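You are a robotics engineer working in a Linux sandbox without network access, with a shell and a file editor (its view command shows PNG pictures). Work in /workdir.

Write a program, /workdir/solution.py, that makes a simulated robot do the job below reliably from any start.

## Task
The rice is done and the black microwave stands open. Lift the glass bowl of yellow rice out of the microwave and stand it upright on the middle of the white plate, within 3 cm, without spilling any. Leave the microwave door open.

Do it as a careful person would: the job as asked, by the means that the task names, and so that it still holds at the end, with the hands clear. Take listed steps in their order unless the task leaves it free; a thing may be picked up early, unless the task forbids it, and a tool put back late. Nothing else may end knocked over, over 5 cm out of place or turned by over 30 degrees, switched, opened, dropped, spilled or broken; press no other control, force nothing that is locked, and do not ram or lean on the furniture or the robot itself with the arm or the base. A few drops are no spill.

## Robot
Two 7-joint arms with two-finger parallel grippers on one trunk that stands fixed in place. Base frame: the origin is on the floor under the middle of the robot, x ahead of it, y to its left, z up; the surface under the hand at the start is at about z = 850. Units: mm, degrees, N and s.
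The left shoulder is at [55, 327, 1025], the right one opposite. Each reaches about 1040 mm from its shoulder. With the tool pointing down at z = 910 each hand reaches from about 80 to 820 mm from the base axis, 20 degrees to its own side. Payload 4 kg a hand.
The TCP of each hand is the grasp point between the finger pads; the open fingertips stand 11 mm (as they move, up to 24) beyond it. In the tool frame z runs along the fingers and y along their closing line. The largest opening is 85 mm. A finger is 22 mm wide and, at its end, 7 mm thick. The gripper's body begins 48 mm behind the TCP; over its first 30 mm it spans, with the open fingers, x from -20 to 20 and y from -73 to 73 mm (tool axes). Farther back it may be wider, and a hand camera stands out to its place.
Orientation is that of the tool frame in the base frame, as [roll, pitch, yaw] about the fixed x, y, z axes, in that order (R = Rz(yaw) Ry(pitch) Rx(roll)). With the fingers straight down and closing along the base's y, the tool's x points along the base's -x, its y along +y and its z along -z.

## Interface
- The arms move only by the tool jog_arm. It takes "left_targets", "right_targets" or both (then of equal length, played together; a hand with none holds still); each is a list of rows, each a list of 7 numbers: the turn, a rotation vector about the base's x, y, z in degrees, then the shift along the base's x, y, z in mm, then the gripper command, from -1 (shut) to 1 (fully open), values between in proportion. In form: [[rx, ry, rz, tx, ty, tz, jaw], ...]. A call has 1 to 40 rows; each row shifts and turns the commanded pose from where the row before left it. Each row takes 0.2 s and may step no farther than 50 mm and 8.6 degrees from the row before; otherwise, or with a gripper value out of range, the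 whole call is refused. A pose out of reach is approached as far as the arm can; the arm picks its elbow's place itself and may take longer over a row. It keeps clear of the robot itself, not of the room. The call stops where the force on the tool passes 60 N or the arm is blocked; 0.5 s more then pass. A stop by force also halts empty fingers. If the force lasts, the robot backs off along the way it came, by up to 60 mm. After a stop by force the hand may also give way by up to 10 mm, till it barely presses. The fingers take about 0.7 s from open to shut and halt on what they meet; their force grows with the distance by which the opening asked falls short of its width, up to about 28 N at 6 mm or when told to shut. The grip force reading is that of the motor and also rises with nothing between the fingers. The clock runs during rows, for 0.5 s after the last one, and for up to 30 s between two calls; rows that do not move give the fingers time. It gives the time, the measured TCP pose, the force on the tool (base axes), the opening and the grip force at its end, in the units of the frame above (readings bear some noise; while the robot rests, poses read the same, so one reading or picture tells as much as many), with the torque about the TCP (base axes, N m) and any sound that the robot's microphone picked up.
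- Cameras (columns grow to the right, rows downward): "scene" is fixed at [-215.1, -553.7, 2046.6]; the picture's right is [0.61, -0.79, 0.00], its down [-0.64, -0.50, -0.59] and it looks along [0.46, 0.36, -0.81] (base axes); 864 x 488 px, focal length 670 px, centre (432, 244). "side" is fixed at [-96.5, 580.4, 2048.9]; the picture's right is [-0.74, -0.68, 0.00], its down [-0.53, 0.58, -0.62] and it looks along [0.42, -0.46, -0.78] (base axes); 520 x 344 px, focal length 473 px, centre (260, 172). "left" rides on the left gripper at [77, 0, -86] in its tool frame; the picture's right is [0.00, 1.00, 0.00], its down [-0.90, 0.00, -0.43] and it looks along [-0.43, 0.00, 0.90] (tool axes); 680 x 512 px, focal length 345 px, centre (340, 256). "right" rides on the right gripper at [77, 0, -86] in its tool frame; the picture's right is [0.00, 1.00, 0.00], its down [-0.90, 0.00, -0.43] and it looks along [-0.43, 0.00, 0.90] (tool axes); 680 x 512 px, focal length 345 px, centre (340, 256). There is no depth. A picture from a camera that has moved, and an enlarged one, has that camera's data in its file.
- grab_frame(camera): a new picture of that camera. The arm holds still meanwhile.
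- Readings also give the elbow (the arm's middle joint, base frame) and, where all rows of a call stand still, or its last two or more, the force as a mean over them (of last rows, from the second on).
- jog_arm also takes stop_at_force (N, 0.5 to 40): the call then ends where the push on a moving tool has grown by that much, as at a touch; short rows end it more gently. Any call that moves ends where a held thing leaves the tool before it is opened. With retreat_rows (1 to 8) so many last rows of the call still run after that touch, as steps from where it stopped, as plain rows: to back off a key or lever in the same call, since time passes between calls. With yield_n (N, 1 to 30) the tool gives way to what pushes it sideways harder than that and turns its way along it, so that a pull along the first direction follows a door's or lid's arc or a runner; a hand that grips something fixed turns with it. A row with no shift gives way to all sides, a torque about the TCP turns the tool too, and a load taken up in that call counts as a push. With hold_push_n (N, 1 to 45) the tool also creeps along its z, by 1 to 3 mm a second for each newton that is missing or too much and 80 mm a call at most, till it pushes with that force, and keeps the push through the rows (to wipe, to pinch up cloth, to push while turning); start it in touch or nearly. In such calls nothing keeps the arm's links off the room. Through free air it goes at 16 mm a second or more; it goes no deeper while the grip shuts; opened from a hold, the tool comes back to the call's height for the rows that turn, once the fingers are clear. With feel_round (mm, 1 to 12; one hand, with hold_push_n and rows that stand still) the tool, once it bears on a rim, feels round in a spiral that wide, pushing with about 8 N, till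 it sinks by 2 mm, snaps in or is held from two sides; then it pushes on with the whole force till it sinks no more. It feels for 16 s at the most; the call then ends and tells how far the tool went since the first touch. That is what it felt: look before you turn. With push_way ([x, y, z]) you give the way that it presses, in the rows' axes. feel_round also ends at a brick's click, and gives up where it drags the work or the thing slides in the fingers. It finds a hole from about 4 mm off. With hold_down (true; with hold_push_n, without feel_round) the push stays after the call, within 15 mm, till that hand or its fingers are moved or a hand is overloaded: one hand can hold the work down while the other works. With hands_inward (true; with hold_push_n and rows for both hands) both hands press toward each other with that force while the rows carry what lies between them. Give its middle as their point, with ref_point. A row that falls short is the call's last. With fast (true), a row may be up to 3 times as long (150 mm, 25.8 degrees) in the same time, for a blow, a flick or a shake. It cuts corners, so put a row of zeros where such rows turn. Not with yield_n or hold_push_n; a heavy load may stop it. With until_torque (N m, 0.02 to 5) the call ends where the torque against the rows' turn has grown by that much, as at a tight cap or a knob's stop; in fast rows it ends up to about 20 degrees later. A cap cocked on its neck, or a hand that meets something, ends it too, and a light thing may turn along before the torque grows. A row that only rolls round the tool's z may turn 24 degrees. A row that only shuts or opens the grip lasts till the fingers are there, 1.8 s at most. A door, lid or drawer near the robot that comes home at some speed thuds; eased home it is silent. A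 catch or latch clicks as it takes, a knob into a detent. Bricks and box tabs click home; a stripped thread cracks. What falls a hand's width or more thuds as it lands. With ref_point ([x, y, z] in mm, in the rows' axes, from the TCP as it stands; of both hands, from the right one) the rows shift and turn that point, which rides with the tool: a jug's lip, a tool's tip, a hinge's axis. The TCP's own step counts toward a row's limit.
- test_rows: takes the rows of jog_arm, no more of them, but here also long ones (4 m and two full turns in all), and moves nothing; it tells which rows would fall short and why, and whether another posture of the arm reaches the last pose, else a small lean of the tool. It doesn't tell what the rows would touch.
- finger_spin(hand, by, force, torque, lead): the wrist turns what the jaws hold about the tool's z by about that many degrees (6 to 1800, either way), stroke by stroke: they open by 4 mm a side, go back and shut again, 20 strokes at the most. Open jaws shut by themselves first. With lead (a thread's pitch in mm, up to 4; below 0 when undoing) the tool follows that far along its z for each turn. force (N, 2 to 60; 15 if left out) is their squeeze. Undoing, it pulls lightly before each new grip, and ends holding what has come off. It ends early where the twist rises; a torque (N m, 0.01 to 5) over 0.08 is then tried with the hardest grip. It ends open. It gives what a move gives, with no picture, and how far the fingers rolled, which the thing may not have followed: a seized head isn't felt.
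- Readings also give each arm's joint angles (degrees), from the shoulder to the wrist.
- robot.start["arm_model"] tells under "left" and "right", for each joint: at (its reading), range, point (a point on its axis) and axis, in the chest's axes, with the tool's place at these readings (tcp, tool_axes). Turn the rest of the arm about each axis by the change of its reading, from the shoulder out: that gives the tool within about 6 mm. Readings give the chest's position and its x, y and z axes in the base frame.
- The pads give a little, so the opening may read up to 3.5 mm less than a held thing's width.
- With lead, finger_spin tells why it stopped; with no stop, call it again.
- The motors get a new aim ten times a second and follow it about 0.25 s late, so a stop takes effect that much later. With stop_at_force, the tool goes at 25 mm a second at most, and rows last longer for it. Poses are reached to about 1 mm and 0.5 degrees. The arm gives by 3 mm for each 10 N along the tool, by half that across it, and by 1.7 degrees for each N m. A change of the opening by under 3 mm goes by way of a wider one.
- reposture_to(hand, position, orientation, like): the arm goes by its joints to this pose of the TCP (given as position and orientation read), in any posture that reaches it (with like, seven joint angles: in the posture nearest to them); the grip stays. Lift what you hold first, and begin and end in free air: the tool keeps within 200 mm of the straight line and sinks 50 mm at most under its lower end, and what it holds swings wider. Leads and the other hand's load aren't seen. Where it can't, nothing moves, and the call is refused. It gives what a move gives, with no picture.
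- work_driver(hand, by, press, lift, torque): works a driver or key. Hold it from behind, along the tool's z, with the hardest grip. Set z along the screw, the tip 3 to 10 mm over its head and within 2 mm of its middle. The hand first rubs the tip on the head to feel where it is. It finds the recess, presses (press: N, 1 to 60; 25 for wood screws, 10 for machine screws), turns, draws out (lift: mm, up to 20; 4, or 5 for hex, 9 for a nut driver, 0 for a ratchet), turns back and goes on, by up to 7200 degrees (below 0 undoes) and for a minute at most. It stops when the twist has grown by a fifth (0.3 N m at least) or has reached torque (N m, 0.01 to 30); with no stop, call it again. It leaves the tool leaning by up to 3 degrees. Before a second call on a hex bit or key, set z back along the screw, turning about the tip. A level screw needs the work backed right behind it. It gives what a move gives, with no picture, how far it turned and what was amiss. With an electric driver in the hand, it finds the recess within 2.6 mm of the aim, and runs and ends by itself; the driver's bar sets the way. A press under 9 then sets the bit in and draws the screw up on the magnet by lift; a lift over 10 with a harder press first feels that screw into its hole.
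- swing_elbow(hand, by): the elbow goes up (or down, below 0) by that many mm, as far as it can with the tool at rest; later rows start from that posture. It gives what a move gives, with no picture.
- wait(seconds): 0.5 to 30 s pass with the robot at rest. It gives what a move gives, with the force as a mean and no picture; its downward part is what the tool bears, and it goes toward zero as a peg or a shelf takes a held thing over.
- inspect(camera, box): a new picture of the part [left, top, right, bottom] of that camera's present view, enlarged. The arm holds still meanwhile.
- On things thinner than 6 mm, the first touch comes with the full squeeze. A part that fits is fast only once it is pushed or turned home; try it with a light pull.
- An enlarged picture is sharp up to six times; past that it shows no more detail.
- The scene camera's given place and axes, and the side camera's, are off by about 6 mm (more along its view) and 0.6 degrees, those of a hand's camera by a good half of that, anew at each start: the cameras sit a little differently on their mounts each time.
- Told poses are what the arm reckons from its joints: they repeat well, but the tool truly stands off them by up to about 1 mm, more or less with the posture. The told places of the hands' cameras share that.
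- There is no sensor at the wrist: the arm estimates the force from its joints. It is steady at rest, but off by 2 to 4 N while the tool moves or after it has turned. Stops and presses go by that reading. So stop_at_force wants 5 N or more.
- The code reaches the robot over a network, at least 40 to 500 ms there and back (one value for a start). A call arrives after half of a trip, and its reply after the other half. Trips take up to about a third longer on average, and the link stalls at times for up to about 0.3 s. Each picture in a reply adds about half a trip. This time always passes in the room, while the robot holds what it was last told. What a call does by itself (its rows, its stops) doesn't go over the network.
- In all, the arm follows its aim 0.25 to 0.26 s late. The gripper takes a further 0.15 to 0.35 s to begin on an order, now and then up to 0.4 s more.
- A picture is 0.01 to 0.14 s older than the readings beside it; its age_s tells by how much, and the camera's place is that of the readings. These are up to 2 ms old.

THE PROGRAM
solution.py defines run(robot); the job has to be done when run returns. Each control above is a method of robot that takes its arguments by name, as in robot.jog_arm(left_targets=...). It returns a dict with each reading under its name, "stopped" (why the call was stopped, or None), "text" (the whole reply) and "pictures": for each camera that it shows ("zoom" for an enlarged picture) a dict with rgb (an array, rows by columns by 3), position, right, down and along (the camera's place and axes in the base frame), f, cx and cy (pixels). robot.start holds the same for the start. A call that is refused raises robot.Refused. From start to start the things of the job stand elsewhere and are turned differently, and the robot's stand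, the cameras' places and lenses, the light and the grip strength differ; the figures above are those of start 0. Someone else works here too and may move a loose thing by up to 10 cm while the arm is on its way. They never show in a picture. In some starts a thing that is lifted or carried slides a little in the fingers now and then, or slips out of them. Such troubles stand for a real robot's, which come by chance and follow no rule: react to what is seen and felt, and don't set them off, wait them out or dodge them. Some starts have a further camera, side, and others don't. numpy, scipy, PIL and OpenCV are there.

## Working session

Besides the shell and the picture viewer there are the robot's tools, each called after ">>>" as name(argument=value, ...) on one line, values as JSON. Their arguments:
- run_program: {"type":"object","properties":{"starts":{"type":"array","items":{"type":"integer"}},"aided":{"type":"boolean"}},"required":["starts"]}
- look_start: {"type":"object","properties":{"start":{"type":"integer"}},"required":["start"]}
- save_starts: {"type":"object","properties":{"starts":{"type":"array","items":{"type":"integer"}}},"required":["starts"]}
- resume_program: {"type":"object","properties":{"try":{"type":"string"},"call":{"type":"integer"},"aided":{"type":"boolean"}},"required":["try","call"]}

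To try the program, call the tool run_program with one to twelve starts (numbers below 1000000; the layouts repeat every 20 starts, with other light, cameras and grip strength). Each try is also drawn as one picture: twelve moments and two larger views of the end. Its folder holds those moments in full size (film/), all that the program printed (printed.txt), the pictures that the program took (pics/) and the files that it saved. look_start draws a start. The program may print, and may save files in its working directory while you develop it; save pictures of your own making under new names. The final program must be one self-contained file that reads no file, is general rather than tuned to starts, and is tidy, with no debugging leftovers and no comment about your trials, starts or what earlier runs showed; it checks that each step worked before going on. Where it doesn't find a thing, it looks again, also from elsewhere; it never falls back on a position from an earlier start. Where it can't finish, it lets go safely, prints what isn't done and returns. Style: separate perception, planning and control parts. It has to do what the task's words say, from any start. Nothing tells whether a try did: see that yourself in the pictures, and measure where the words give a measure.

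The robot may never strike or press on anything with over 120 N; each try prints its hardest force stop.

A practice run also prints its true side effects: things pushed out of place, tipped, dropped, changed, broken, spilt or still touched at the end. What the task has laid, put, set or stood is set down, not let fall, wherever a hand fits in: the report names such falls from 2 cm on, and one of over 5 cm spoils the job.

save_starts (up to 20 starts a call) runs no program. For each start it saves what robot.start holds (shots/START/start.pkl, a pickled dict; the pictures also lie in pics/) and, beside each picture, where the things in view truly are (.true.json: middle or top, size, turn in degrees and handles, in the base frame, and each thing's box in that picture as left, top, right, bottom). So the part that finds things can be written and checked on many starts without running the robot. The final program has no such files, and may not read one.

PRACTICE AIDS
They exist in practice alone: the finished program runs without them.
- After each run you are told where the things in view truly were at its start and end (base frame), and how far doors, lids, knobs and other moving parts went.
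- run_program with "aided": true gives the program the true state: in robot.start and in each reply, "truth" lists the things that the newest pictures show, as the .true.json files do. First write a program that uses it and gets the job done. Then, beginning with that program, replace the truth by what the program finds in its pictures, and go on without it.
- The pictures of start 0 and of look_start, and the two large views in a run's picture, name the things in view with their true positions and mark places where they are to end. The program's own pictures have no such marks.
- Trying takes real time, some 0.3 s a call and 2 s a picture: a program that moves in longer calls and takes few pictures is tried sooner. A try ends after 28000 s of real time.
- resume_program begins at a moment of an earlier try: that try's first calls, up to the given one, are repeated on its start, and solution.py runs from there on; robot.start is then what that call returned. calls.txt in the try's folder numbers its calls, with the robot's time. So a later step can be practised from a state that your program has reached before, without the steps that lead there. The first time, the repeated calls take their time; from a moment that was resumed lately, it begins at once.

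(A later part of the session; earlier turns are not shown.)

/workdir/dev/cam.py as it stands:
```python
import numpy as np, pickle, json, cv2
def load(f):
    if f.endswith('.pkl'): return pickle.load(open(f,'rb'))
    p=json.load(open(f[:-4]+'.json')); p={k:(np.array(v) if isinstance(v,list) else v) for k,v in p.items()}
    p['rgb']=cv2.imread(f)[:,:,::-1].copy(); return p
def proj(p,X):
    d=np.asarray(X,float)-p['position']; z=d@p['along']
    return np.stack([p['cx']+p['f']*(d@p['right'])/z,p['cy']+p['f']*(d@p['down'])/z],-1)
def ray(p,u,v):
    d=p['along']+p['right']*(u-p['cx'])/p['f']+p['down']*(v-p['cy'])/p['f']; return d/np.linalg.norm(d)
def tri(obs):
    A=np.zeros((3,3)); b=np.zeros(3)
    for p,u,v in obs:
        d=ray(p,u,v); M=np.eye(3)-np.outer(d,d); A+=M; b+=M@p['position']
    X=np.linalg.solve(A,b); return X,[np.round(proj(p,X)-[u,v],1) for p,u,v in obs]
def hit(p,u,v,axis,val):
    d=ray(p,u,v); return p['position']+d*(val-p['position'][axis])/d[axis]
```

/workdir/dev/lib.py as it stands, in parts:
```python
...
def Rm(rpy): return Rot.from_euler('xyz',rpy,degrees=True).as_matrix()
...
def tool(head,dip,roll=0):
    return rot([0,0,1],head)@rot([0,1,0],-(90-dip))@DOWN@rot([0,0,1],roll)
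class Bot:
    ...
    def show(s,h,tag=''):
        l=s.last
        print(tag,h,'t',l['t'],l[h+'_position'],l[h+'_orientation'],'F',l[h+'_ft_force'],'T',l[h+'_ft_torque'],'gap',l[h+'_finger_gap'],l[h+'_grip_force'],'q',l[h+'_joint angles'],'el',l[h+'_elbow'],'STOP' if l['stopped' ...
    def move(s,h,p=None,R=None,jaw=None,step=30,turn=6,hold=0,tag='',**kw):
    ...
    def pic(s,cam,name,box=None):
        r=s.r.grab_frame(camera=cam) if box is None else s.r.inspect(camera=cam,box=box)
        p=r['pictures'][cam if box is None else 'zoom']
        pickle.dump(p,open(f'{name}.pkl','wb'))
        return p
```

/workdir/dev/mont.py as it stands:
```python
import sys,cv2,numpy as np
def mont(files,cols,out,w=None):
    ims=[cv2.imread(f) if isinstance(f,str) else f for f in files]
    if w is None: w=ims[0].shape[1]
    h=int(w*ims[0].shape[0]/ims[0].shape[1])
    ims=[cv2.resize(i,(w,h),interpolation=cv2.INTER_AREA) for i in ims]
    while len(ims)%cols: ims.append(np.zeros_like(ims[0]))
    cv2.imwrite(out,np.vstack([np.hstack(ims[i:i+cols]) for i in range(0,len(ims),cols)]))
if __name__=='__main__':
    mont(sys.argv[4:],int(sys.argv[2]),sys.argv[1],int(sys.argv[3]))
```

View /workdir/dev/m1.png

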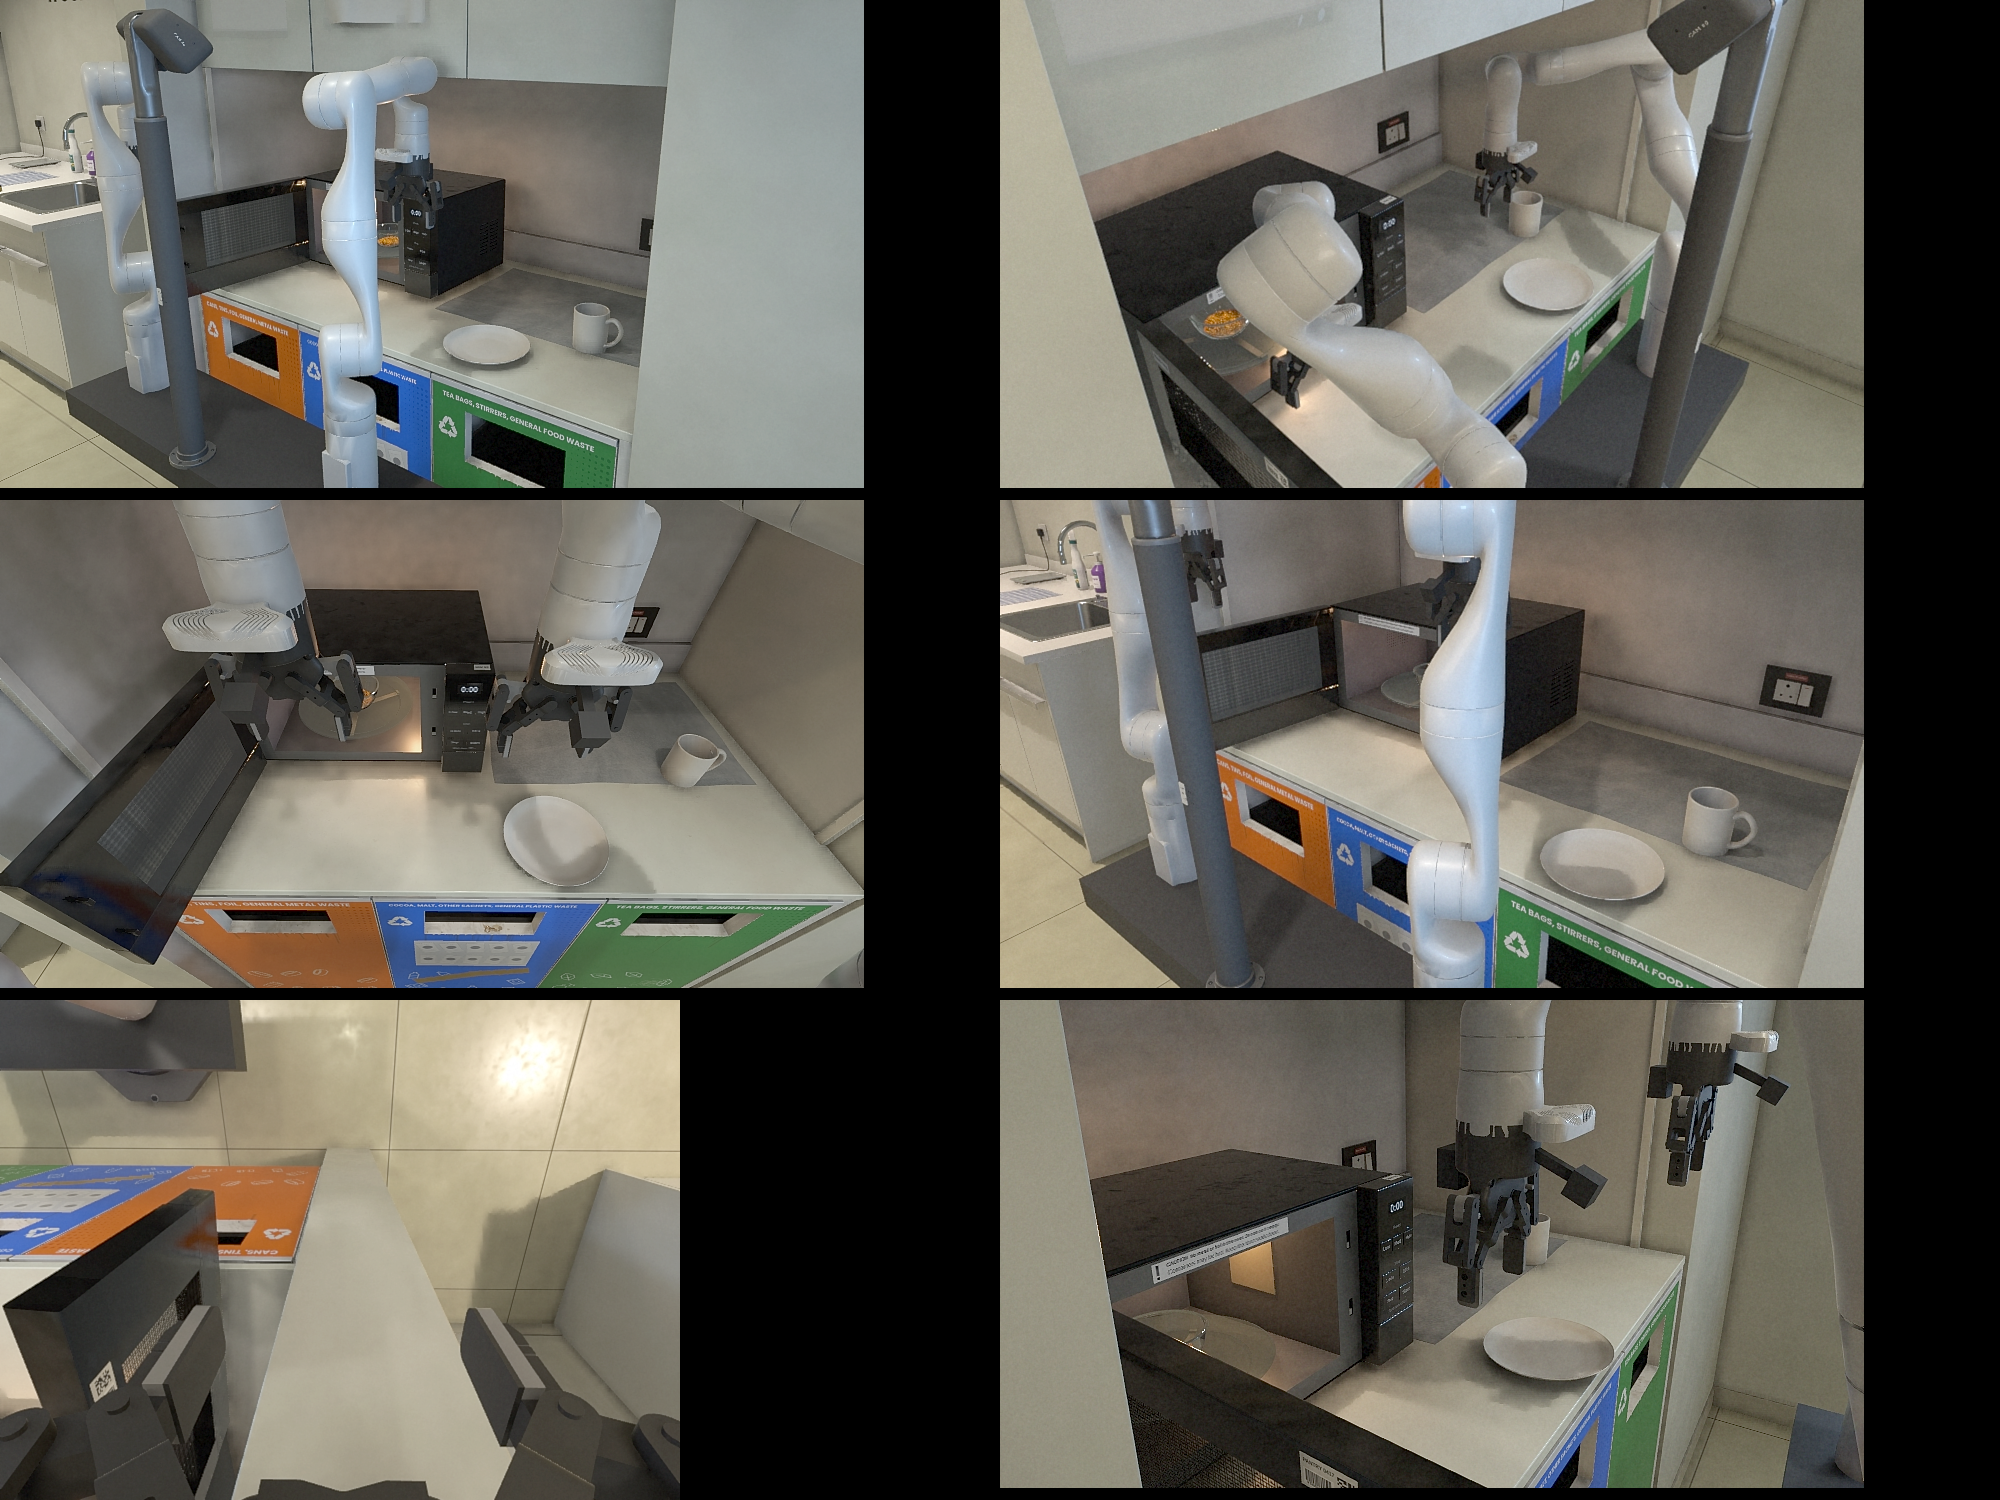

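```bash
cd /workdir; python3 - <<'E'
import sys; sys.path.insert(0,'dev')
from cam import *
np.set_printoptions(precision=0,suppress=True)
B={16:(839,243),19:(689,293),6:(789,193),17:(789,293),11:(889,193),5:(889,193),0:(689,293)}
def L(s,c='scene'):
    p=load(f'shots/{s}/pics/000_{c}.png'); p['position']=p['position']-np.array([*B[s],0]); return p
a,b,c,d,e,f=L(16),L(19),L(6),L(17),L(11,'left'),L(5)
print('counter front right corner',hit(c,862,392,2,850),hit(b,658,234,2,850),hit(f,684,256,2,850))
print('counter front left',hit(e,292,263,2,850),hit(c,200,392,2,850))
print('counter back right',hit(c,683,178,2,850),hit(b,440,165,2,850))
print('wall floor',hit(e,326,148,2,0),hit(e,372,150,2,0))
print('cupboard seam bottom',tri([(a,467,78),(b,384,72)]))
for X in (-200,-150,-120,-100,-80,-50): print(X,hit(a,467,78,0,X),hit(a,665,86,0,X),hit(a,312,71,0,X),hit(b,384,72,0,X),hit(b,80,173,0,X))
s0=L(0); s1=L(0,'side')
print('seam',tri([(s0,505,135),(s1,229,160),(a,467,78),(b,384,72)]))
print('door top corners',hit(e,3,306,2,1128),hit(e,60,310,2,1128),hit(e,193,189,2,866),hit(e,212,192,2,866))
for s in (16,17): 
    p=load(f'shots/{s}/pics/000_scene.png'); print('mast foot',hit(p,*( (192,457) if s==16 else (236,478)),2,740))
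p=load('shots/16/pics/000_scene.png'); q=load('shots/19/pics/000_scene.png'); r=load('shots/0/pics/000_scene.png')
print('head',tri([(p,180,42),(q,700,28),(r,172,208)]))
E
```

```text
counter front right corner [-478. -961.  850.] [-466. -967.  850.] [-463. -993.  850.]
counter front left [-482.  351.  850.] [-479.  222.  850.]
counter back right [ 180. -956.  850.] [ 222. -941.  850.]
wall floor [-520.  369.    0.] [-513.  534.    0.]
cupboard seam bottom (array([-130., -337., 1393.]), [array([-5., 17.]), array([ -1., -25.])])
-200 [-200. -400. 1439.] [-200. -867. 1442.] [-200.  129. 1438.] [-200. -265. 1378.] [-200.  245. 1380.]
-150 [-150. -365. 1435.] [-150. -850. 1438.] [-150.  183. 1435.] [-150. -317. 1356.] [-150.  226. 1359.]
-120 [-120. -345. 1433.] [-120. -840. 1436.] [-120.  216. 1432.] [-120. -349. 1343.] [-120.  215. 1346.]
-100 [-100. -331. 1432.] [-100. -833. 1434.] [-100.  237. 1431.] [-100. -370. 1334.] [-100.  208. 1337.]
-80 [ -80. -317. 1430.] [ -80. -826. 1433.] [ -80.  259. 1429.] [ -80. -391. 1326.] [ -80.  200. 1328.]
-50 [ -50. -296. 1428.] [ -50. -816. 1431.] [ -50.  292. 1427.] [ -50. -422. 1313.] [ -50.  189. 1315.]
seam (array([-183., -332., 1306.]), [array([-52., -60.]), array([ 20., -77.]), array([-20.,  54.]), array([20., 30.])])
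door top corners [-595.  233. 1128.] [-592.  263. 1128.] [-593.  237.  866.] [-589.  260.  866.]
mast foot [-81.  -9. 740.]
mast foot [-43.  14. 740.]
head (array([ -14.,  -42., 1508.]), [array([10., 11.]), array([24.,  4.]), array([ -4., -27.])])
```

```bash
cd /workdir; cat > dev/overlay.py <<'E'
import sys; sys.path.insert(0,'dev')
from cam import *
from mont import mont
BOWL={0:(689,293),1:(689,293),2:(739,243),3:(889,193),4:(739,343),5:(889,193),6:(789,193),7:(689,243),8:(739,243),9:(889,193),10:(789,293),11:(889,193),12:(689,193),13:(889,193),14:(789,193),15:(789,193),16:(839,243),17:(789,293),18:(789,243),19:(689,293)}
def line(im,p,A,B,c=(0,255,0)):
    P=np.linspace(A,B,60); z=(P-p['position'])@p['along']; P=P[z>50]
    if len(P)>1: cv2.polylines(im,[np.clip(proj(p,P),-5000,5000).astype(np.int32)],False,c,1)
def box(im,p,lo,hi,c):
    import itertools
    for ax in range(3):
        o=[i for i in range(3) if i!=ax]
        for a,b in itertools.product((0,1),(0,1)):
            A=np.array(lo,float); A[o[0]]=(lo,hi)[a][o[0]]; A[o[1]]=(lo,hi)[b][o[1]]; B=A.copy(); B[ax]=hi[ax]; line(im,p,A,B,c)
if __name__=='__main__':
  ims=[]
  for s,c in [(0,'scene'),(4,'scene'),(9,'scene'),(11,'scene'),(16,'scene'),(19,'scene'),(5,'scene'),(18,'scene'),(10,'side'),(3,'side'),(12,'side'),(4,'side')]:
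    p=load(f'shots/{s}/pics/000_{c}.png'); im=(255*(p['rgb'][:,:,::-1]/255.)**0.7).astype(np.uint8).copy()
    box(im,p,(-70,-30,740),(-10,30,1600),(255,0,255))
    box(im,p,(-60,-70,1440),(50,70,1560),(255,0,255))
    p['position']=p['position']-np.array([*BOWL[s],0])
    box(im,p,(-374,-980,1453),(200,370,2100),(0,255,0))
    box(im,p,(-480,-975,0),(200,355,850),(0,255,255))
    box(im,p,(-515,370,0),(200,490,2300),(0,0,255))
    box(im,p,(-515,-1100,0),(200,-985,2300),(0,0,255))
    ims.append(cv2.resize(im,(864,488)))
  mont(ims,3,'dev/m1.png',660)
E
python3 dev/overlay.py
```

```text
(no output)
```

View /workdir/dev/m1.png

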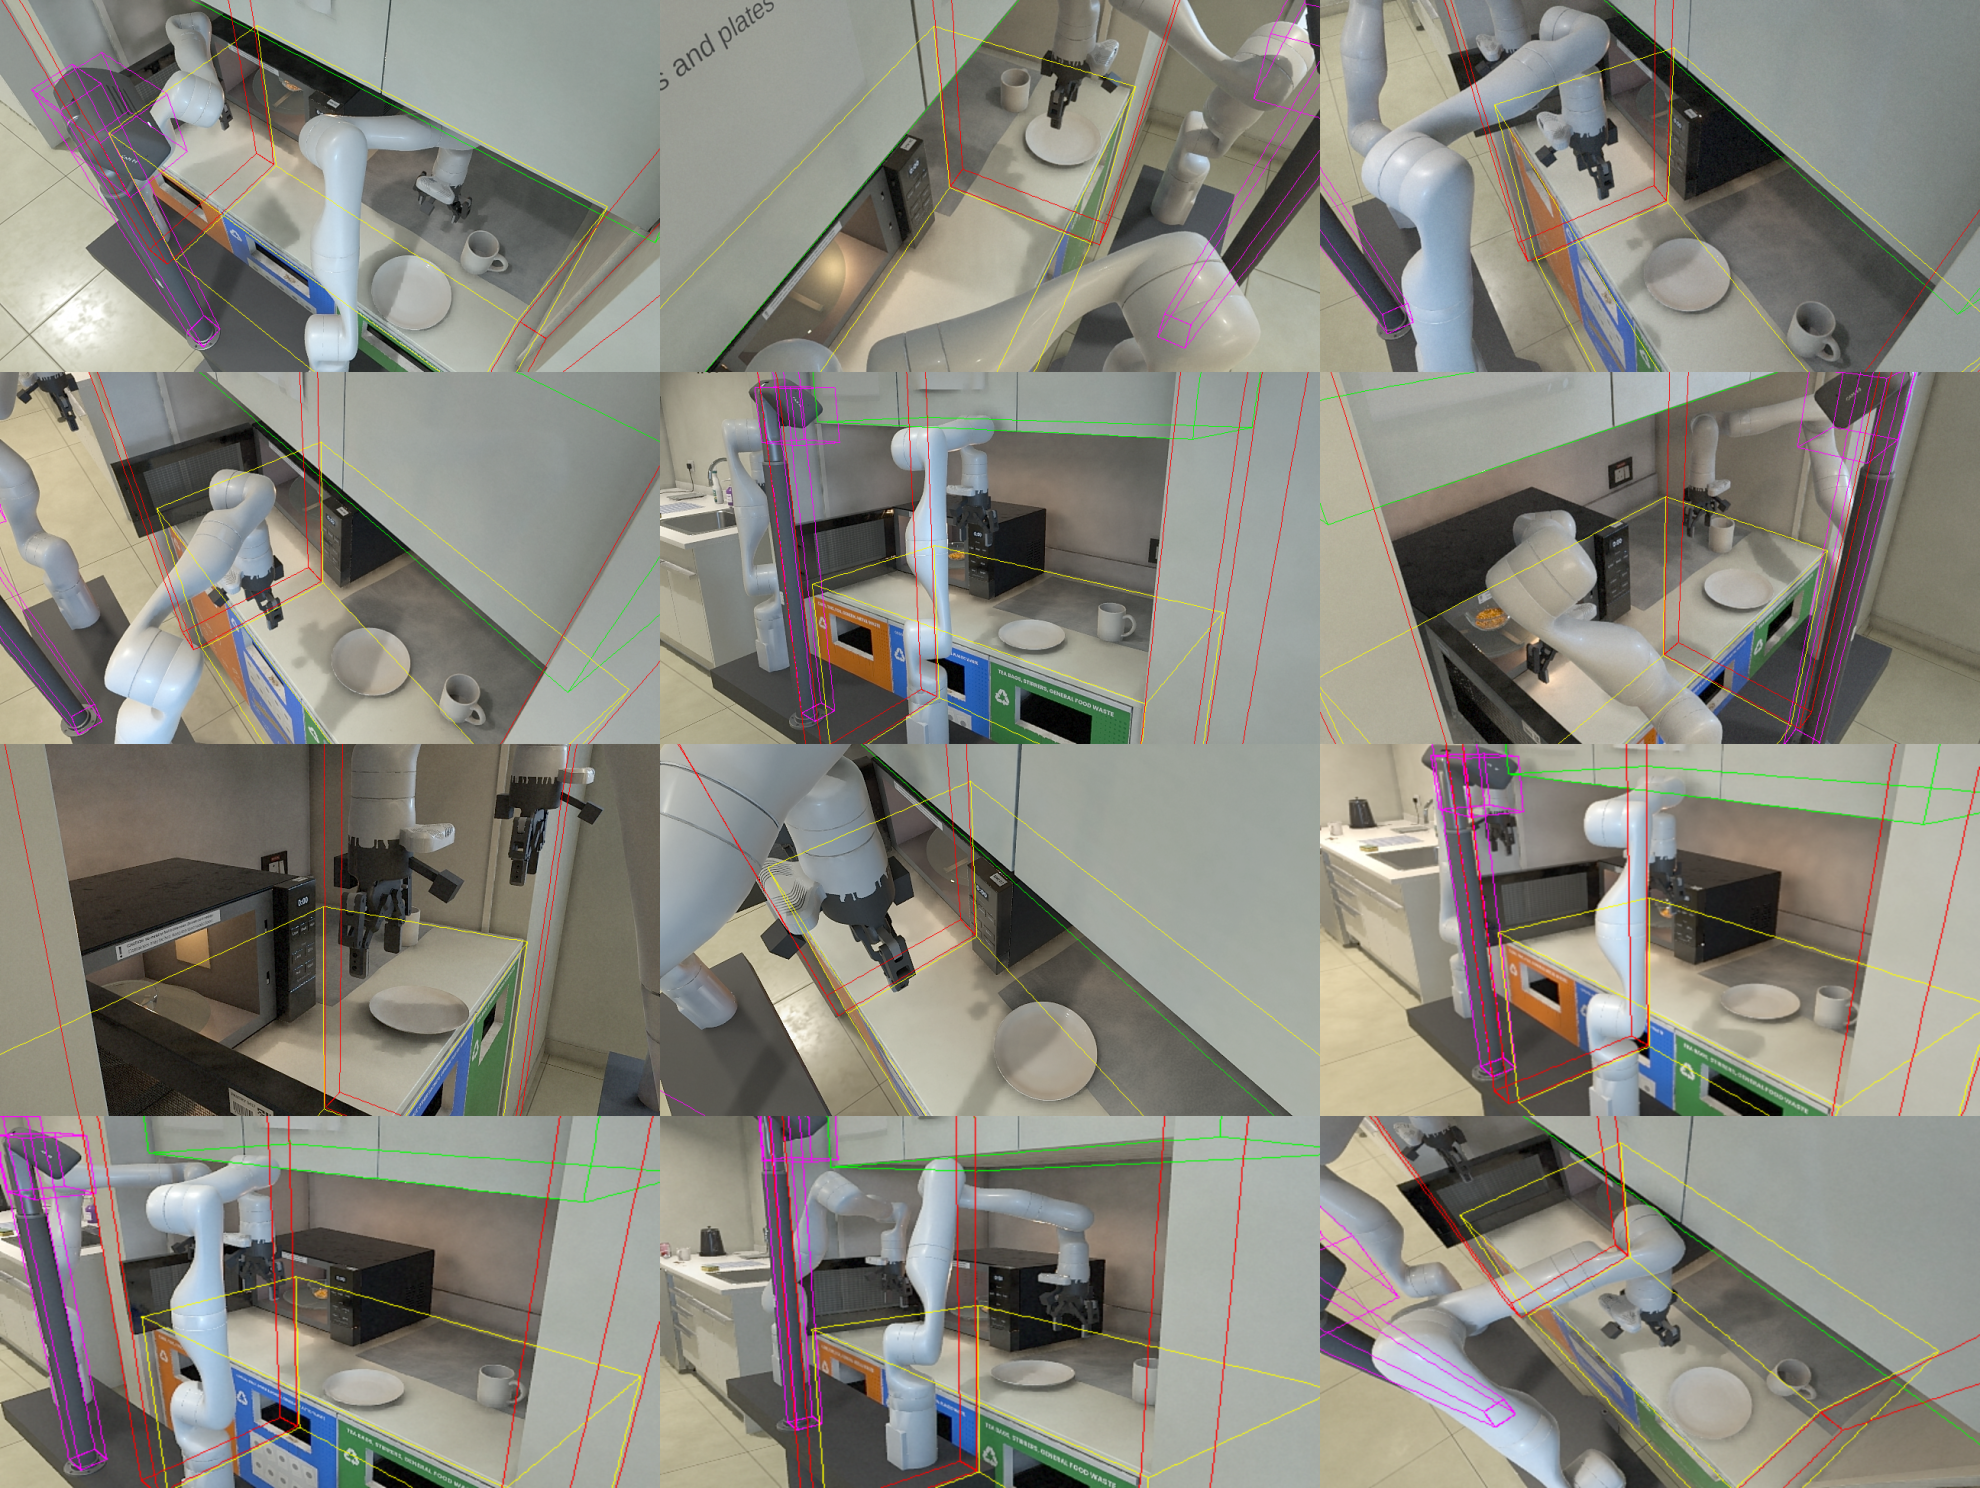

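```bash
cd /workdir; cat > dev/kin.py <<'E'
import sys; sys.path.insert(0,'dev')
from lib import *
np.set_printoptions(precision=1,suppress=True,linewidth=200)
def rodr(a,t):
    K=np.array([[0,-a[2],a[1]],[a[2],0,-a[0]],[-a[1],a[0],0]]); return np.eye(3)+np.sin(t)*K+(1-np.cos(t))*K@K
class Kin:
    def __init__(s,st,h):
        m=st['arm_model'][h]; c=np.array(st['chest position'])
        s.at=np.array(m['at']); s.rng=np.array(m['range']); s.pt=np.array(m['point'])+c; s.ax=np.array(m['axis']); s.ax/=np.linalg.norm(s.ax,axis=1)[:,None]
        s.tcp=np.array(st[h+'_position']); s.R0=Rm(st[h+'_orientation'])
    def fk(s,q):
        R=np.eye(3); t=np.zeros(3); P=[];A=[]
        for i in range(7):
            P.append(R@s.pt[i]+t); A.append(R@s.ax[i])
            r=rodr(s.ax[i],np.radians(q[i]-s.at[i])); t=t+R@(s.pt[i]-r@s.pt[i]); R=R@r
        return R@s.tcp+t,R@s.R0,np.array(P),np.array(A)
    def jac(s,q):
        p,R,P,A=s.fk(q); return p,R,np.vstack([np.cross(A,p-P).T/300,A.T])
    def ik(s,q,p,R,it=30):
        q=np.array(q,float)
        for _ in range(it):
            p0,R0,J=s.jac(q); e=np.r_[(p-p0)/300,Rot.from_matrix(R@R0.T).as_rotvec()]
            if np.abs(e).max()<1e-4: return q,True
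            d=J.T@np.linalg.solve(J@J.T+1e-4*np.eye(6),e); d*=min(1,0.3/np.abs(d).max()); q=q+np.degrees(d)
        return q,False
    def follow(s,q,p,R,n=None):
        p0,R0,_,_=s.fk(q); rv=Rot.from_matrix(R@R0.T).as_rotvec(); p=np.array(p,float)
        n=n or int(max(1,np.linalg.norm(p-p0)/15,np.degrees(np.linalg.norm(rv))/3))
        out=[]
        for f in np.arange(1,n+1)/n:
            q,ok=s.ik(q,p0+f*(p-p0),Rot.from_rotvec(rv*f).as_matrix()@R0); out.append(q)
        return np.array(out)
def start(s): return pickle.load(open(f'shots/{s}/start.pkl','rb'))
if __name__=='__main__':
    st=start(14); k=Kin(st,'left'); q=k.at
    for p,R,qq in [([400,193,1150],tool(0,70),[30.3,-5.7,0.3,96.1,10.2,72.7,148.3]),([480,193,1080],tool(0,45),[25.4,-4.6,-7.9,122.3,47.4,31.1,112.1]),([540,193,1040],tool(0,30),[14.1,8.9,-20.8,132.8,115.7,35.3,42.8]),([640,193,1000],tool(0,25),[8.1,27.1,-21.7,126.0,138.4,46.9,29.0]),([540,193,1040],tool(0,30),[11.8,9.2,-22.7,133.2,117.9,35.6,41.4]),([540,120,1040],tool(15,30),[30.9,21.9,-26.9,116.2,86.9,63.3,51.3]),([540,266,1040],tool(-15,30),[-64.7,16.3,-73.5,136.8,175.3,21.0,21.3])]:
        print(k.follow(q,p,R)[-1],np.array(qq),k.fk(qq)[0]-p,k.fk(qq)[2][3]); q=np.array(qq)
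    k=Kin(st,'right'); q=k.at
    for p,R,qq in [([330,-330,1150],tool(0,90),[31.2,-7.6,26.8,93.8,3.2,93.0,175.5]),([400,-130,1100],tool(60,60),[119.1,-38.0,60.5,109.8,34.7,61.3,175.6])]:
        print(k.follow(q,p,R)[-1],np.array(qq),k.fk(qq)[0]-p); q=np.array(qq)
    for h in ('left','right'):
        k=Kin(st,h); p,R,P,A=k.fk(np.zeros(7)); print(h,p,R,P,A,sep='\n')
E
python3 dev/kin.py
```

```text
[ 30.7  -5.9   0.6  96.3  10.4  72.4 148.2] [ 30.3  -5.7   0.3  96.1  10.2  72.7 148.3] [-0.4 -0.1 -0.3] [  26.5  355.9 1443.5]
[ 25.5  -4.7  -7.8 122.1  46.6  31.5 112.6] [ 25.4  -4.6  -7.9 122.3  47.4  31.1 112.1] [ 0.8 -0.7 -0.2] [  30.9  350.  1444.1]
[ 22.9   8.3 -10.8 133.5 118.1  34.   40.3] [ 14.1   8.9 -20.8 132.8 115.7  35.3  42.8] [0.1 0.1 0.1] [ 122.3  320.5 1440.9]
[  9.4  26.7 -19.7 125.6 138.4  45.4  28.5] [  8.1  27.1 -21.7 126.  138.4  46.9  29. ] [-1.4 -0.4  0.6] [ 248.4  309.3 1400.4]
[ 12.5   9.1 -22.6 133.2 116.9  36.   42. ] [ 11.8   9.2 -22.7 133.2 117.9  35.6  41.4] [ 1.5  1.2 -0.2] [ 124.6  322.7 1440.6]
[ 30.8  21.8 -26.8 116.2  87.1  63.1  51.4] [ 30.9  21.9 -26.9 116.2  86.9  63.3  51.3] [-1.2 -0.1 -0.7] [ 195.4  256.2 1416.3]
[-25.8   5.3 -25.8 137.8 210.   24.2 -18.1] [-64.7  16.3 -73.5 136.8 175.3  21.   21.3] [ 0.9 -0.5  0.7] [  98.8  436.  1430.4]
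[ 24.6  -7.1  21.1  93.6   2.6  93.1 176.5] [ 31.2  -7.6  26.8  93.8   3.2  93.  175.5] [ 0.3 -0.5 -0.7]
[ 47.2  -6.4  29.8 109.5 -20.6  55.2 231.8] [119.1 -38.   60.5 109.8  34.7  61.3 175.6] [0.5 0.5 0.3]
left
[  60.   329.1 2069.6]
[[-1.  0.  0.]
 [-0. -1.  0.]
 [ 0.  0.  1.]]
[[  59.9  330.2  896.4]
 [  59.9  335.6 1024.8]
 [  59.9  341.9 1235.1]
 [  59.9  335.6 1445.6]
 [  59.9  329.2 1654. ]
 [  59.8  329.  1760. ]
 [  59.8  328.9 1927.5]]
[[ 0.  0. -1.]
 [-0.  1.  0.]
 [ 0. -0.  1.]
 [-0.  1. -0.]
 [ 0. -0.  1.]
 [-0.  1. -0.]
 [ 0.  0.  1.]]
right
[  59.9 -328.3 2069.6]
[[-1.  0.  0.]
 [-0. -1. -0.]
 [ 0. -0.  1.]]
[[  59.9 -329.8  896.4]
 [  59.9 -335.2 1024.8]
 [  59.9 -341.6 1235.2]
 [  59.9 -335.2 1445.5]
 [  59.9 -328.8 1654. ]
 [  59.9 -328.6 1759.9]
 [  59.9 -328.5 1927.4]]
[[ 0.  0.  1.]
 [ 0.  1.  0.]
 [-0. -0. -1.]
 [ 0.  1. -0.]
 [-0. -0. -1.]
 [ 0.  1. -0.]
 [-0. -0. -1.]]
```

```bash
cd /workdir; cat > dev/geo.py <<'E'
def rim_grasp(c,rim_z,head,dip,side,depth,flare=11.,r=58.):
    h,d,a=np.radians([head,dip,flare])
    fw=np.array([np.cos(h),np.sin(h),0]); lf=np.array([-np.sin(h),np.cos(h),0]); up=np.array([0,0,1.])
    z=np.cos(d)*fw-np.sin(d)*up; k=np.tan(a)*np.tan(d)
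    u=side*np.sqrt(1-k*k)*lf-k*fw; n=np.cos(a)*u-np.sin(a)*up
    y=side*n; x=np.cross(y,z); w=-np.sin(a)*u-np.cos(a)*up
    sb=z@w; cb=np.sqrt(1-sb*sb); t=(z-sb*w)/cb
    ahead=min(depth*sb/cb,22*sb); behind=min(depth*cb/sb,38*cb)
    corner=np.array([c[0],c[1],rim_z])+r*u+depth*w+(behind-ahead)/2*t
    return corner-23*z-11*x,np.column_stack([x,y,z])
def hand_points(gap=6):
    P=[]
    for s in (-1,1):
        for x in (-1,1):
            P+=[(11*x,s*(gap/2+7),23,0),(11*x,s*gap/2,23,0),(14*x,s*(gap/2+22),-25,0),(15*x,s*(64+gap/10),-72,0)]
        P+=[(-55,17*s,-87,0),(-55,17*s,-123,0),(90,16*s,-88,0),(100,16*s,-107,0),(77,16*s,-119,0),(66,16*s,-99,0),(70,35*s,-161,13)]
    P+=[(0,0,z,38) for z in range(-130,-310,-8)]
    return np.array(P,float)
BOXES=np.array([[-480,-985,0,200,370,850],[-161,-307,850,177,210,892],[-161,-307,1099,177,210,1130],[-161,170,850,177,210,1130],[-161,-307,850,177,-170,1130],[155,-307,850,177,210,1130],[-198,-307,850,-161,-213,1130],[-374,-985,1450,200,370,2200],[-515,368,0,200,520,2400],[-515,-1200,0,200,-980,2400]],float)
def sdf_parts(P):
    q=np.maximum(BOXES[:,:3]-P[:,None],P[:,None]-BOXES[:,3:]); d=np.linalg.norm(np.maximum(q,0),axis=2)+np.minimum(q.max(2),0)
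    r=np.hypot(P[:,0],P[:,1]); top=np.interp(r,[110,135],[908,919]); q=np.stack([r-144,P[:,2]-top],1)
    tt=np.linalg.norm(np.maximum(q,0),axis=1)+np.minimum(q.max(1),0)
    return np.column_stack([d,tt])
E
cat > dev/t1.py <<'E'
from kin import *
exec(open('dev/geo.py').read())
H=hand_points()
for c in [(0,0),(60,0),(-60,0),(0,70),(0,-70)]:
  for D in (14,17,20):
    best=[]
    for side in (1,-1):
      for head in range(-45,46,5):
        for dip in range(18,50):
            p,R=rim_grasp(c,965,head,dip,side,D); d=sdf_parts(p+H[:,:3]@R.T)-H[:,3:]
            best.append((d.min().round(1),side,head,dip,p.round(),d[:,2].min().round(1),d[:,-1].min().round(1)))
    best.sort(key=lambda b:-b[0]); print(c,D,best[0],[b for b in best if b[1]==1][0])
for head in (0,10,20,30,40):
  for dip in (26,28,30,32):
    p,R=rim_grasp((0,0),965,head,dip,1,17); d=sdf_parts(p+H[:,:3]@R.T)-H[:,3:]; print(head,dip,p,d[:,2].min().round(1),d[:,-1].min().round(1),d[:,4].min().round(1))
E
python3 dev/t1.py
```

```text
(0, 0) 14 (np.float64(10.8), 1, 10, 27, array([-21.,  56., 971.]), np.float64(11.3), np.float64(10.8)) (np.float64(10.8), 1, 10, 27, array([-21.,  56., 971.]), np.float64(11.3), np.float64(10.8))
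(0, 0) 17 (np.float64(10.3), 1, 15, 28, array([-25.,  53., 969.]), np.float64(10.5), np.float64(10.3)) (np.float64(10.3), 1, 15, 28, array([-25.,  53., 969.]), np.float64(10.5), np.float64(10.3))
(0, 0) 20 (np.float64(9.6), 1, 20, 29, array([-29.,  51., 966.]), np.float64(9.6), np.float64(9.7)) (np.float64(9.6), 1, 20, 29, array([-29.,  51., 966.]), np.float64(9.6), np.float64(9.7))
(60, 0) 14 (np.float64(5.5), 1, 0, 21, array([ 53.,  59., 970.]), np.float64(6.3), np.float64(5.5)) (np.float64(5.5), 1, 0, 21, array([ 53.,  59., 970.]), np.float64(6.3), np.float64(5.5))
(60, 0) 17 (np.float64(5.2), 1, 5, 22, array([ 47.,  57., 967.]), np.float64(6.1), np.float64(5.2)) (np.float64(5.2), 1, 5, 22, array([ 47.,  57., 967.]), np.float64(6.1), np.float64(5.2))
(60, 0) 20 (np.float64(5.0), 1, 10, 23, array([ 42.,  55., 964.]), np.float64(5.5), np.float64(5.0)) (np.float64(5.0), 1, 10, 23, array([ 42.,  55., 964.]), np.float64(5.5), np.float64(5.0))
(-60, 0) 14 (np.float64(34.5), 1, 25, 21, array([-91.,  50., 970.]), np.float64(34.5), np.float64(36.9)) (np.float64(34.5), 1, 25, 21, array([-91.,  50., 970.]), np.float64(34.5), np.float64(36.9))
(-60, 0) 17 (np.float64(34.7), 1, 20, 22, array([-87.,  52., 967.]), np.float64(34.7), np.float64(38.4)) (np.float64(34.7), 1, 20, 22, array([-87.,  52., 967.]), np.float64(34.7), np.float64(38.4))
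(-60, 0) 20 (np.float64(35.4), 1, 20, 23, array([-88.,  51., 964.]), np.float64(35.4), np.float64(35.5)) (np.float64(35.4), 1, 20, 23, array([-88.,  51., 964.]), np.float64(35.4), np.float64(35.5))
(0, 70) 14 (np.float64(15.5), -1, -25, 25, array([-34.,  21., 971.]), np.float64(17.9), np.float64(15.5)) (np.float64(14.0), 1, 25, 26, array([-34., 118., 971.]), np.float64(14.7), np.float64(14.0))
(0, 70) 17 (np.float64(14.5), -1, -25, 26, array([-32.,  21., 968.]), np.float64(16.4), np.float64(14.5)) (np.float64(12.9), 1, 25, 27, array([-33., 119., 968.]), np.float64(13.2), np.float64(12.9))
(0, 70) 20 (np.float64(15.6), -1, -25, 27, array([-33.,  22., 965.]), np.float64(15.6), np.float64(15.8)) (np.float64(12.2), 1, 25, 28, array([-33., 118., 966.]), np.float64(12.2), np.float64(12.6))
(0, -70) 14 (np.float64(15.5), 1, 25, 25, array([-34., -21., 971.]), np.float64(17.9), np.float64(15.5)) (np.float64(15.5), 1, 25, 25, array([-34., -21., 971.]), np.float64(17.9), np.float64(15.5))
(0, -70) 17 (np.float64(14.5), 1, 25, 26, array([-32., -21., 968.]), np.float64(16.4), np.float64(14.5)) (np.float64(14.5), 1, 25, 26, array([-32., -21., 968.]), np.float64(16.4), np.float64(14.5))
(0, -70) 20 (np.float64(15.6), 1, 25, 27, array([-33., -22., 965.]), np.float64(15.6), np.float64(15.8)) (np.float64(15.6), 1, 25, 27, array([-33., -22., 965.]), np.float64(15.6), np.float64(15.8))
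0 26 [ -8.5  58.1 968.1] 12.8 5.5 161.7
0 28 [-10.   58.  968.6] 6.3 10.3 161.7
0 30 [-11.4  57.9 969.1] -0.3 15.0 161.6
0 32 [-12.7  57.8 969.6] -6.8 19.9 161.5
10 26 [-18.4  55.7 968.1] 16.1 5.5 135.7
10 28 [-19.9  55.4 968.6] 9.8 10.3 135.3
10 30 [-21.3  55.  969.1] 3.5 15.0 134.9
10 32 [-22.6  54.7 969.6] -2.8 19.9 134.5
20 26 [-27.8  51.7 968.1] 16.9 5.5 104.5
20 28 [-29.2  51.1 968.6] 10.6 10.3 103.9
20 30 [-30.5  50.5 969.1] 4.4 15.0 103.5
20 32 [-31.7  49.9 969.6] -1.8 19.9 103.1
30 26 [-36.3  46.1 968.1] 14.9 5.5 74.8
30 28 [-37.7  45.2 968.6] 8.6 10.3 74.2
30 30 [-38.8  44.4 969.1] 2.3 15.0 73.6
30 32 [-39.9  43.7 969.6] -3.9 19.9 73.2
40 26 [-43.8  39.  968.1] 9.6 5.5 46.8
40 28 [-44.9  38.  968.6] 3.1 10.3 46.7
40 30 [-46.   37.  969.1] -3.4 15.0 46.6
40 32 [-46.9  36.1 969.6] -9.8 19.9 46.5
```

```bash
cd /workdir; cat dev/lib.py dev/geo.py > solution.py; cat >> solution.py <<'E'
def thing(r,n):
    for t in r['truth'] if isinstance(r['truth'],list) else r['truth']['things']:
        if t['name']==n and 'centre' in t: return t
def run(robot):
    b=Bot(robot)
    c=np.array(thing(robot.start,'glass rice bowl')['centre']); pl=np.array(thing(robot.start,'side plate')['centre'])
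    def chk(n):
        r=robot.grab_frame(camera='left'); pickle.dump(r['pictures']['left'],open(n+'.pkl','wb')); print(n,thing(r,'glass rice bowl'))
    b.move('left',[400,193,1150],tool(10,70))
    p,R=rim_grasp(c,965,20,28.5,1,18)
    z=R[:,2]
    b.move('left',p-260*z,R,jaw=-0.15); chk('p0')
    b.move('left',p-70*z,R); chk('p1')
    b.move('left',p,R,step=8,stop_at_force=8); chk('p2')
    b.move('left',p,R,jaw=-0.6,hold=3)
    b.move('left',jaw=-1,hold=5); chk('p3')
    b.pic('scene','s3z',[300,130,460,260])
    p1=p+[0,0,6]
    b.move('left',p1,R,step=2,hold=3); chk('p4')
    p2=p1-40*z
    b.move('left',p2,R,step=8,hold=3); chk('p5')
    p3=p2-np.array([235,60,0])
    b.move('left',p3,R,step=12,hold=3); chk('p6')
    b.pic('scene','s6z',[200,130,460,330])
    b.last=robot.wait(seconds=10); b.show('left'); chk('p7')
E
```

```text
(no output)
```

>>> run_program(starts=[14], aided=true)

```text
start 14: the program ran to its end; ended at 37 s after 20 calls; force stops 3, the hardest at 68 N; side effects: none; picture: runs/004_start14/film.png
truly, at the start (base frame, mm): glass rice bowl middle [789.0, 193.0, 937.0], turned -90.0 degrees; side plate top [492.0, -297.0, 856.0], turned 95.0 degrees; microwave high power button middle [595.0, -97.0, 1043.0], slid to -0.0 (shut 0.0, open 1.0); microwave medium power button middle [595.0, -69.0, 1043.0], slid to -0.0 (shut 0.0, open 1.0); microwave low power button middle [595.0, -41.0, 1043.0], slid to -0.0 (shut 0.0, open 1.0); microwave 10 s button middle [595.0, -90.0, 994.0], slid to -0.0 (shut 0.0, open 1.0); microwave door middle [413.0, 418.0, 997.0], turned to 95.0 degrees (shut 0.0, open 100.0); microwave 1 min button middle [595.0, -48.0, 994.0], slid to -0.0 (shut 0.0, open 1.0); microwave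 start button middle [595.0, -90.0, 961.0], slid to -0.0 (shut 0.0, open 1.0); microwave stop button middle [595.0, -48.0, 961.0], slid to -0.0 (shut 0.0, open 1.0); side plate middle [492.0, -297.0, 860.0], turned 95.0 degrees
truly, at the end (base frame, mm): glass rice bowl middle [789.0, 193.0, 937.0], turned -90.0 degrees; side plate top [492.0, -297.0, 856.0], turned 95.0 degrees; microwave low power button middle [595.0, -41.0, 1043.0], slid to -0.0 (shut 0.0, open 1.0); microwave 1 min button middle [595.0, -48.0, 994.0], slid to -0.0 (shut 0.0, open 1.0); microwave stop button middle [595.0, -48.0, 961.0], slid to -0.0 (shut 0.0, open 1.0); microwave door middle [413.0, 418.0, 997.0], turned to 95.0 degrees (shut 0.0, open 100.0); microwave medium power button middle [595.0, -69.0, 1043.0], slid to -0.0 (shut 0.0, open 1.0); microwave 10 s button middle [595.0, -90.0, 994.0], slid to -0.0 (shut 0.0, open 1.0); microwave start button middle [595.0, -90.0, 961.0], slid to -0.0 (shut 0.0, open 1.0); microwave high power button middle [595.0, -97.0, 1043.0], slid to -0.0 (shut 0.0, open 1.0); glass turntable middle [789.0, 193.0, 910.0], turned -90.0 degrees; turntable carrier middle [789.0, 193.0, 899.0], turned to -0.0 degrees (shut 0.0, open 90.0); microwave middle [781.0, 144.0, 990.0], turned -90.0 degrees; side plate middle [492.0, -297.0, 860.0], turned 95.0 degrees
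truly, parts that move: microwave high power button slides from 0 (shut) to 1 (open) mm: -0 at the start, -0 to -0 on the way, -0 at the end; microwave medium power button slides from 0 (shut) to 1 (open) mm: -0 at the start, -0 to -0 on the way, -0 at the end; microwave low power button slides from 0 (shut) to 1 (open) mm: -0 at the start, -0 to -0 on the way, -0 at the end; microwave 10 s button slides from 0 (shut) to 1 (open) mm: -0 at the start, -0 to -0 on the way, -0 at the end; microwave door turns from 0 (shut) to 100 (open) degrees: 95 at the start, 95 to 95 on the way, 95 at the end; microwave 1 min button slides from 0 (shut) to 1 (open) mm: -0 at the start, -0 to -0 on the way, -0 at the end; microwave start button slides from 0 (shut) to 1 (open) mm: -0 at the start, -0 to -0 on the way, -0 at the end; microwave stop button slides from 0 (shut) to 1 (open) mm: -0 at the start, -0 to -0 on the way, -0 at the end
 row 2 (left hand): the force on the tool changed by as much as was asked; the commanded pose now lies on the row's line, as far along as the tool got
p2 {'name': 'glass rice bowl', 'centre': [789.0, 193.0, 937.0], 'size': [120.0, 120.0, 56.0], 'yaw': -90.0, 'tilt': 0, 'foot_top_z': [908.0, 965.0]}
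 left t 9.9 [685.8, 208.3, 1019.0] [-146.3, 64.8, -128.7] F [-6.4, 0.7, -2.2] T [-0.12, -0.65, -0.14] gap 35.2 0.7 q [36.4, 31.0, 9.7, 114.0, 118.1, 43.2, 15.3] el [238.9, 205.0, 1385.0] STOP stopped in row 3 (left hand): the force on the tool passed its limit at 68 N (the readings are from after the stop); the commanded pose is now the measured one
 left t 12.3 [685.0, 208.6, 1018.7] [-147.3, 64.5, -129.4] F [-6.2, 0.6, -3.1] T [-0.11, -0.78, -0.13] gap 0.0 18.6 q [36.6, 30.9, 9.9, 113.8, 117.0, 42.7, 16.5] el [237.1, 205.4, 1384.9]  
p3 {'name': 'glass rice bowl', 'centre': [789.0, 193.0, 937.0], 'size': [120.0, 120.0, 56.0], 'yaw': -90.0, 'tilt': 0, 'foot_top_z': [908.0, 965.0]}
 left t 17.0 [691.4, 208.1, 1020.1] [-142.9, 67.2, -127.0] F [-2.1, 0.5, -4.4] T [-0.07, -0.41, -0.02] gap 0.0 0.1 q [35.9, 32.4, 9.7, 115.1, 123.8, 46.1, 10.6] el [247.1, 202.2, 1379.0] STOP stopped in row 17 (left hand): the force on the tool passed its limit at 65 N (the readings are from after the stop); the commanded pose is now the measured one
p4 {'name': 'glass rice bowl', 'centre': [789.0, 193.0, 937.0], 'size': [120.0, 120.0, 56.0], 'yaw': -90.0, 'tilt': 0, 'foot_top_z': [908.0, 965.0]}
 left t 20.0 [726.0, 233.2, 991.1] [-160.1, 58.0, -136.1] F [-2.6, -0.2, -1.6] T [-0.17, -0.19, -0.1] gap 0.0 0.0 q [33.3, 34.7, 12.8, 101.7, 95.6, 32.1, 39.3] el [264.2, 202.0, 1370.1]  
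p5 {'name': 'glass rice bowl', 'centre': [789.0, 193.0, 937.0], 'size': [120.0, 120.0, 56.0], 'yaw': -90.0, 'tilt': 0, 'foot_top_z': [908.0, 965.0]}
 left t 25.8 [493.0, 172.3, 993.6] [-158.8, 58.9, -135.6] F [-0.7, 1.3, -2.8] T [0.08, -0.13, -0.14] gap 0.0 0.1 q [56.2, 21.4, 2.2, 129.2, 87.6, 56.9, 21.8] el [150.1, 205.0, 1416.9]  
p6 {'name': 'glass rice bowl', 'centre': [789.0, 193.0, 937.0], 'size': [120.0, 120.0, 56.0], 'yaw': -90.0, 'tilt': 0, 'foot_top_z': [908.0, 965.0]}
 left t 37.1 [493.0, 172.3, 993.6] [-158.8, 58.9, -135.6] F [-1.2, -0.3, -2.7] T [0.18, -0.13, 0.03] gap 0.0 0.1 q [56.2, 21.4, 2.2, 129.2, 87.6, 56.9, 21.8] el [150.1, 205.8, 1416.9]  
p7 {'name': 'glass rice bowl', 'centre': [789.0, 193.0, 937.0], 'size': [120.0, 120.0, 56.0], 'yaw': -90.0, 'tilt': 0, 'foot_top_z': [908.0, 965.0]}
```

```bash
cd /workdir; head -c 2200 runs/004_start14/printed.txt; ls runs/004_start14/pics; python3 dev/mont.py dev/m1.png 2 800 $(ls runs/004_start14/pics/*zoom.png) runs/004_start14/film/0[3-6]*
```

```text
 left t 1.4 [399.3, 193.3, 1149.7] [-179.9, 19.6, -170.2] F [-0.6, -2.5, -0.8] T [0.35, -0.25, 0.18] gap 85.1 0.1 q [31.8, -4.3, -0.8, 94.8, 13.4, 75.1, 135.8] el [35.9, 350.9, 1444.1]  
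 left t 3.9 [546.5, 164.8, 1092.6] [-158.1, 59.1, -134.6] F [-0.6, 1.1, 0.2] T [-0.1, -0.37, -0.13] gap 36.8 0.1 q [51.5, 13.6, 4.1, 114.4, 77.3, 55.7, 48.9] el [126.0, 256.0, 1433.9]  
p0 {'name': 'glass rice bowl', 'centre': [789.0, 193.0, 937.0], 'size': [120.0, 120.0, 56.0], 'yaw': -90.0, 'tilt': 0, 'foot_top_z': [908.0, 965.0]}
 left t 6.8 [681.3, 209.1, 1019.7] [-151.1, 63.0, -131.6] F [-1.1, -1.9, -0.8] T [0.28, -0.9, 0.23] gap 36.8 0.1 q [37.5, 29.9, 10.6, 112.2, 110.4, 40.5, 22.7] el [230.1, 206.0, 1389.0] STOP stopped in row 7 (left hand): the force on the tool passed its limit at 64 N (the readings are from after the stop); the commanded pose is now the measured one
p1 {'name': 'glass rice bowl', 'centre': [789.0, 193.0, 937.0], 'size': [120.0, 120.0, 56.0], 'yaw': -90.0, 'tilt': 0, 'foot_top_z': [908.0, 965.0]}
 left t 8.3 [680.2, 210.9, 1018.8] [-152.2, 62.4, -132.2] F [-3.0, 0.2, -2.7] T [-0.07, -0.49, 0.01] gap 36.8 0.1 q [37.5, 29.6, 10.7, 111.9, 108.8, 39.9, 24.4] el [229.0, 207.0, 1390.0] STOP stopped in row 2 (left hand): the force on the tool changed by as much as was asked; the commanded pose now lies on the row's line, as far along as the tool got
p2 {'name': 'glass rice bowl', 'centre': [789.0, 193.0, 937.0], 'size': [120.0, 120.0, 56.0], 'yaw': -90.0, 'tilt': 0, 'foot_top_z': [908.0, 965.0]}
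 left t 9.9 [685.8, 208.3, 1019.0] [-146.3, 64.8, -128.7] F [-6.4, 0.7, -2.2] T [-0.12, -0.65, -0.14] gap 35.2 0.7 q [36.4, 31.0, 9.7, 114.0, 118.1, 43.2, 15.3] el [238.9, 205.0, 1385.0] STOP stopped in row 3 (left hand): the force on the tool passed its limit at 68 N (the readings are from after the stop); the commanded pose is now the measured one
 left t 12.3 [685.0, 208.6, 1018.7] [-147.3, 64.5, -129.4] F [-6.2, 0.6, -3.1] T [-0.11, -0.78, -0.13] gap 0.0 18.6 q [36.6, 30.9, 9.9, 113.8, 117.0, 42.7, 16.5] el [237.1, 205.4, 1384.9]  
p3 {'name': 'glass rice bowl', 'centre': [789.0, 193.0, 937.0], 'size': [120.0, 120.0, 56.0], 'yaw': -90.0, 'tilt': 0, 'foot_top_z': [000_left.json
000_left.png
000_right.json
000_right.png
000_scene.json
000_scene.png
000_side.json
000_side.png
003_left.json
003_left.png
006_left.json
006_left.png
008_left.json
008_left.png
012_left.json
012_left.png
013_zoom.json
013_zoom.png
015_left.json
015_left.png
018_left.json
018_left.png
021_left.json
021_left.png
022_zoom.json
022_zoom.png
025_left.json
025_left.png
```

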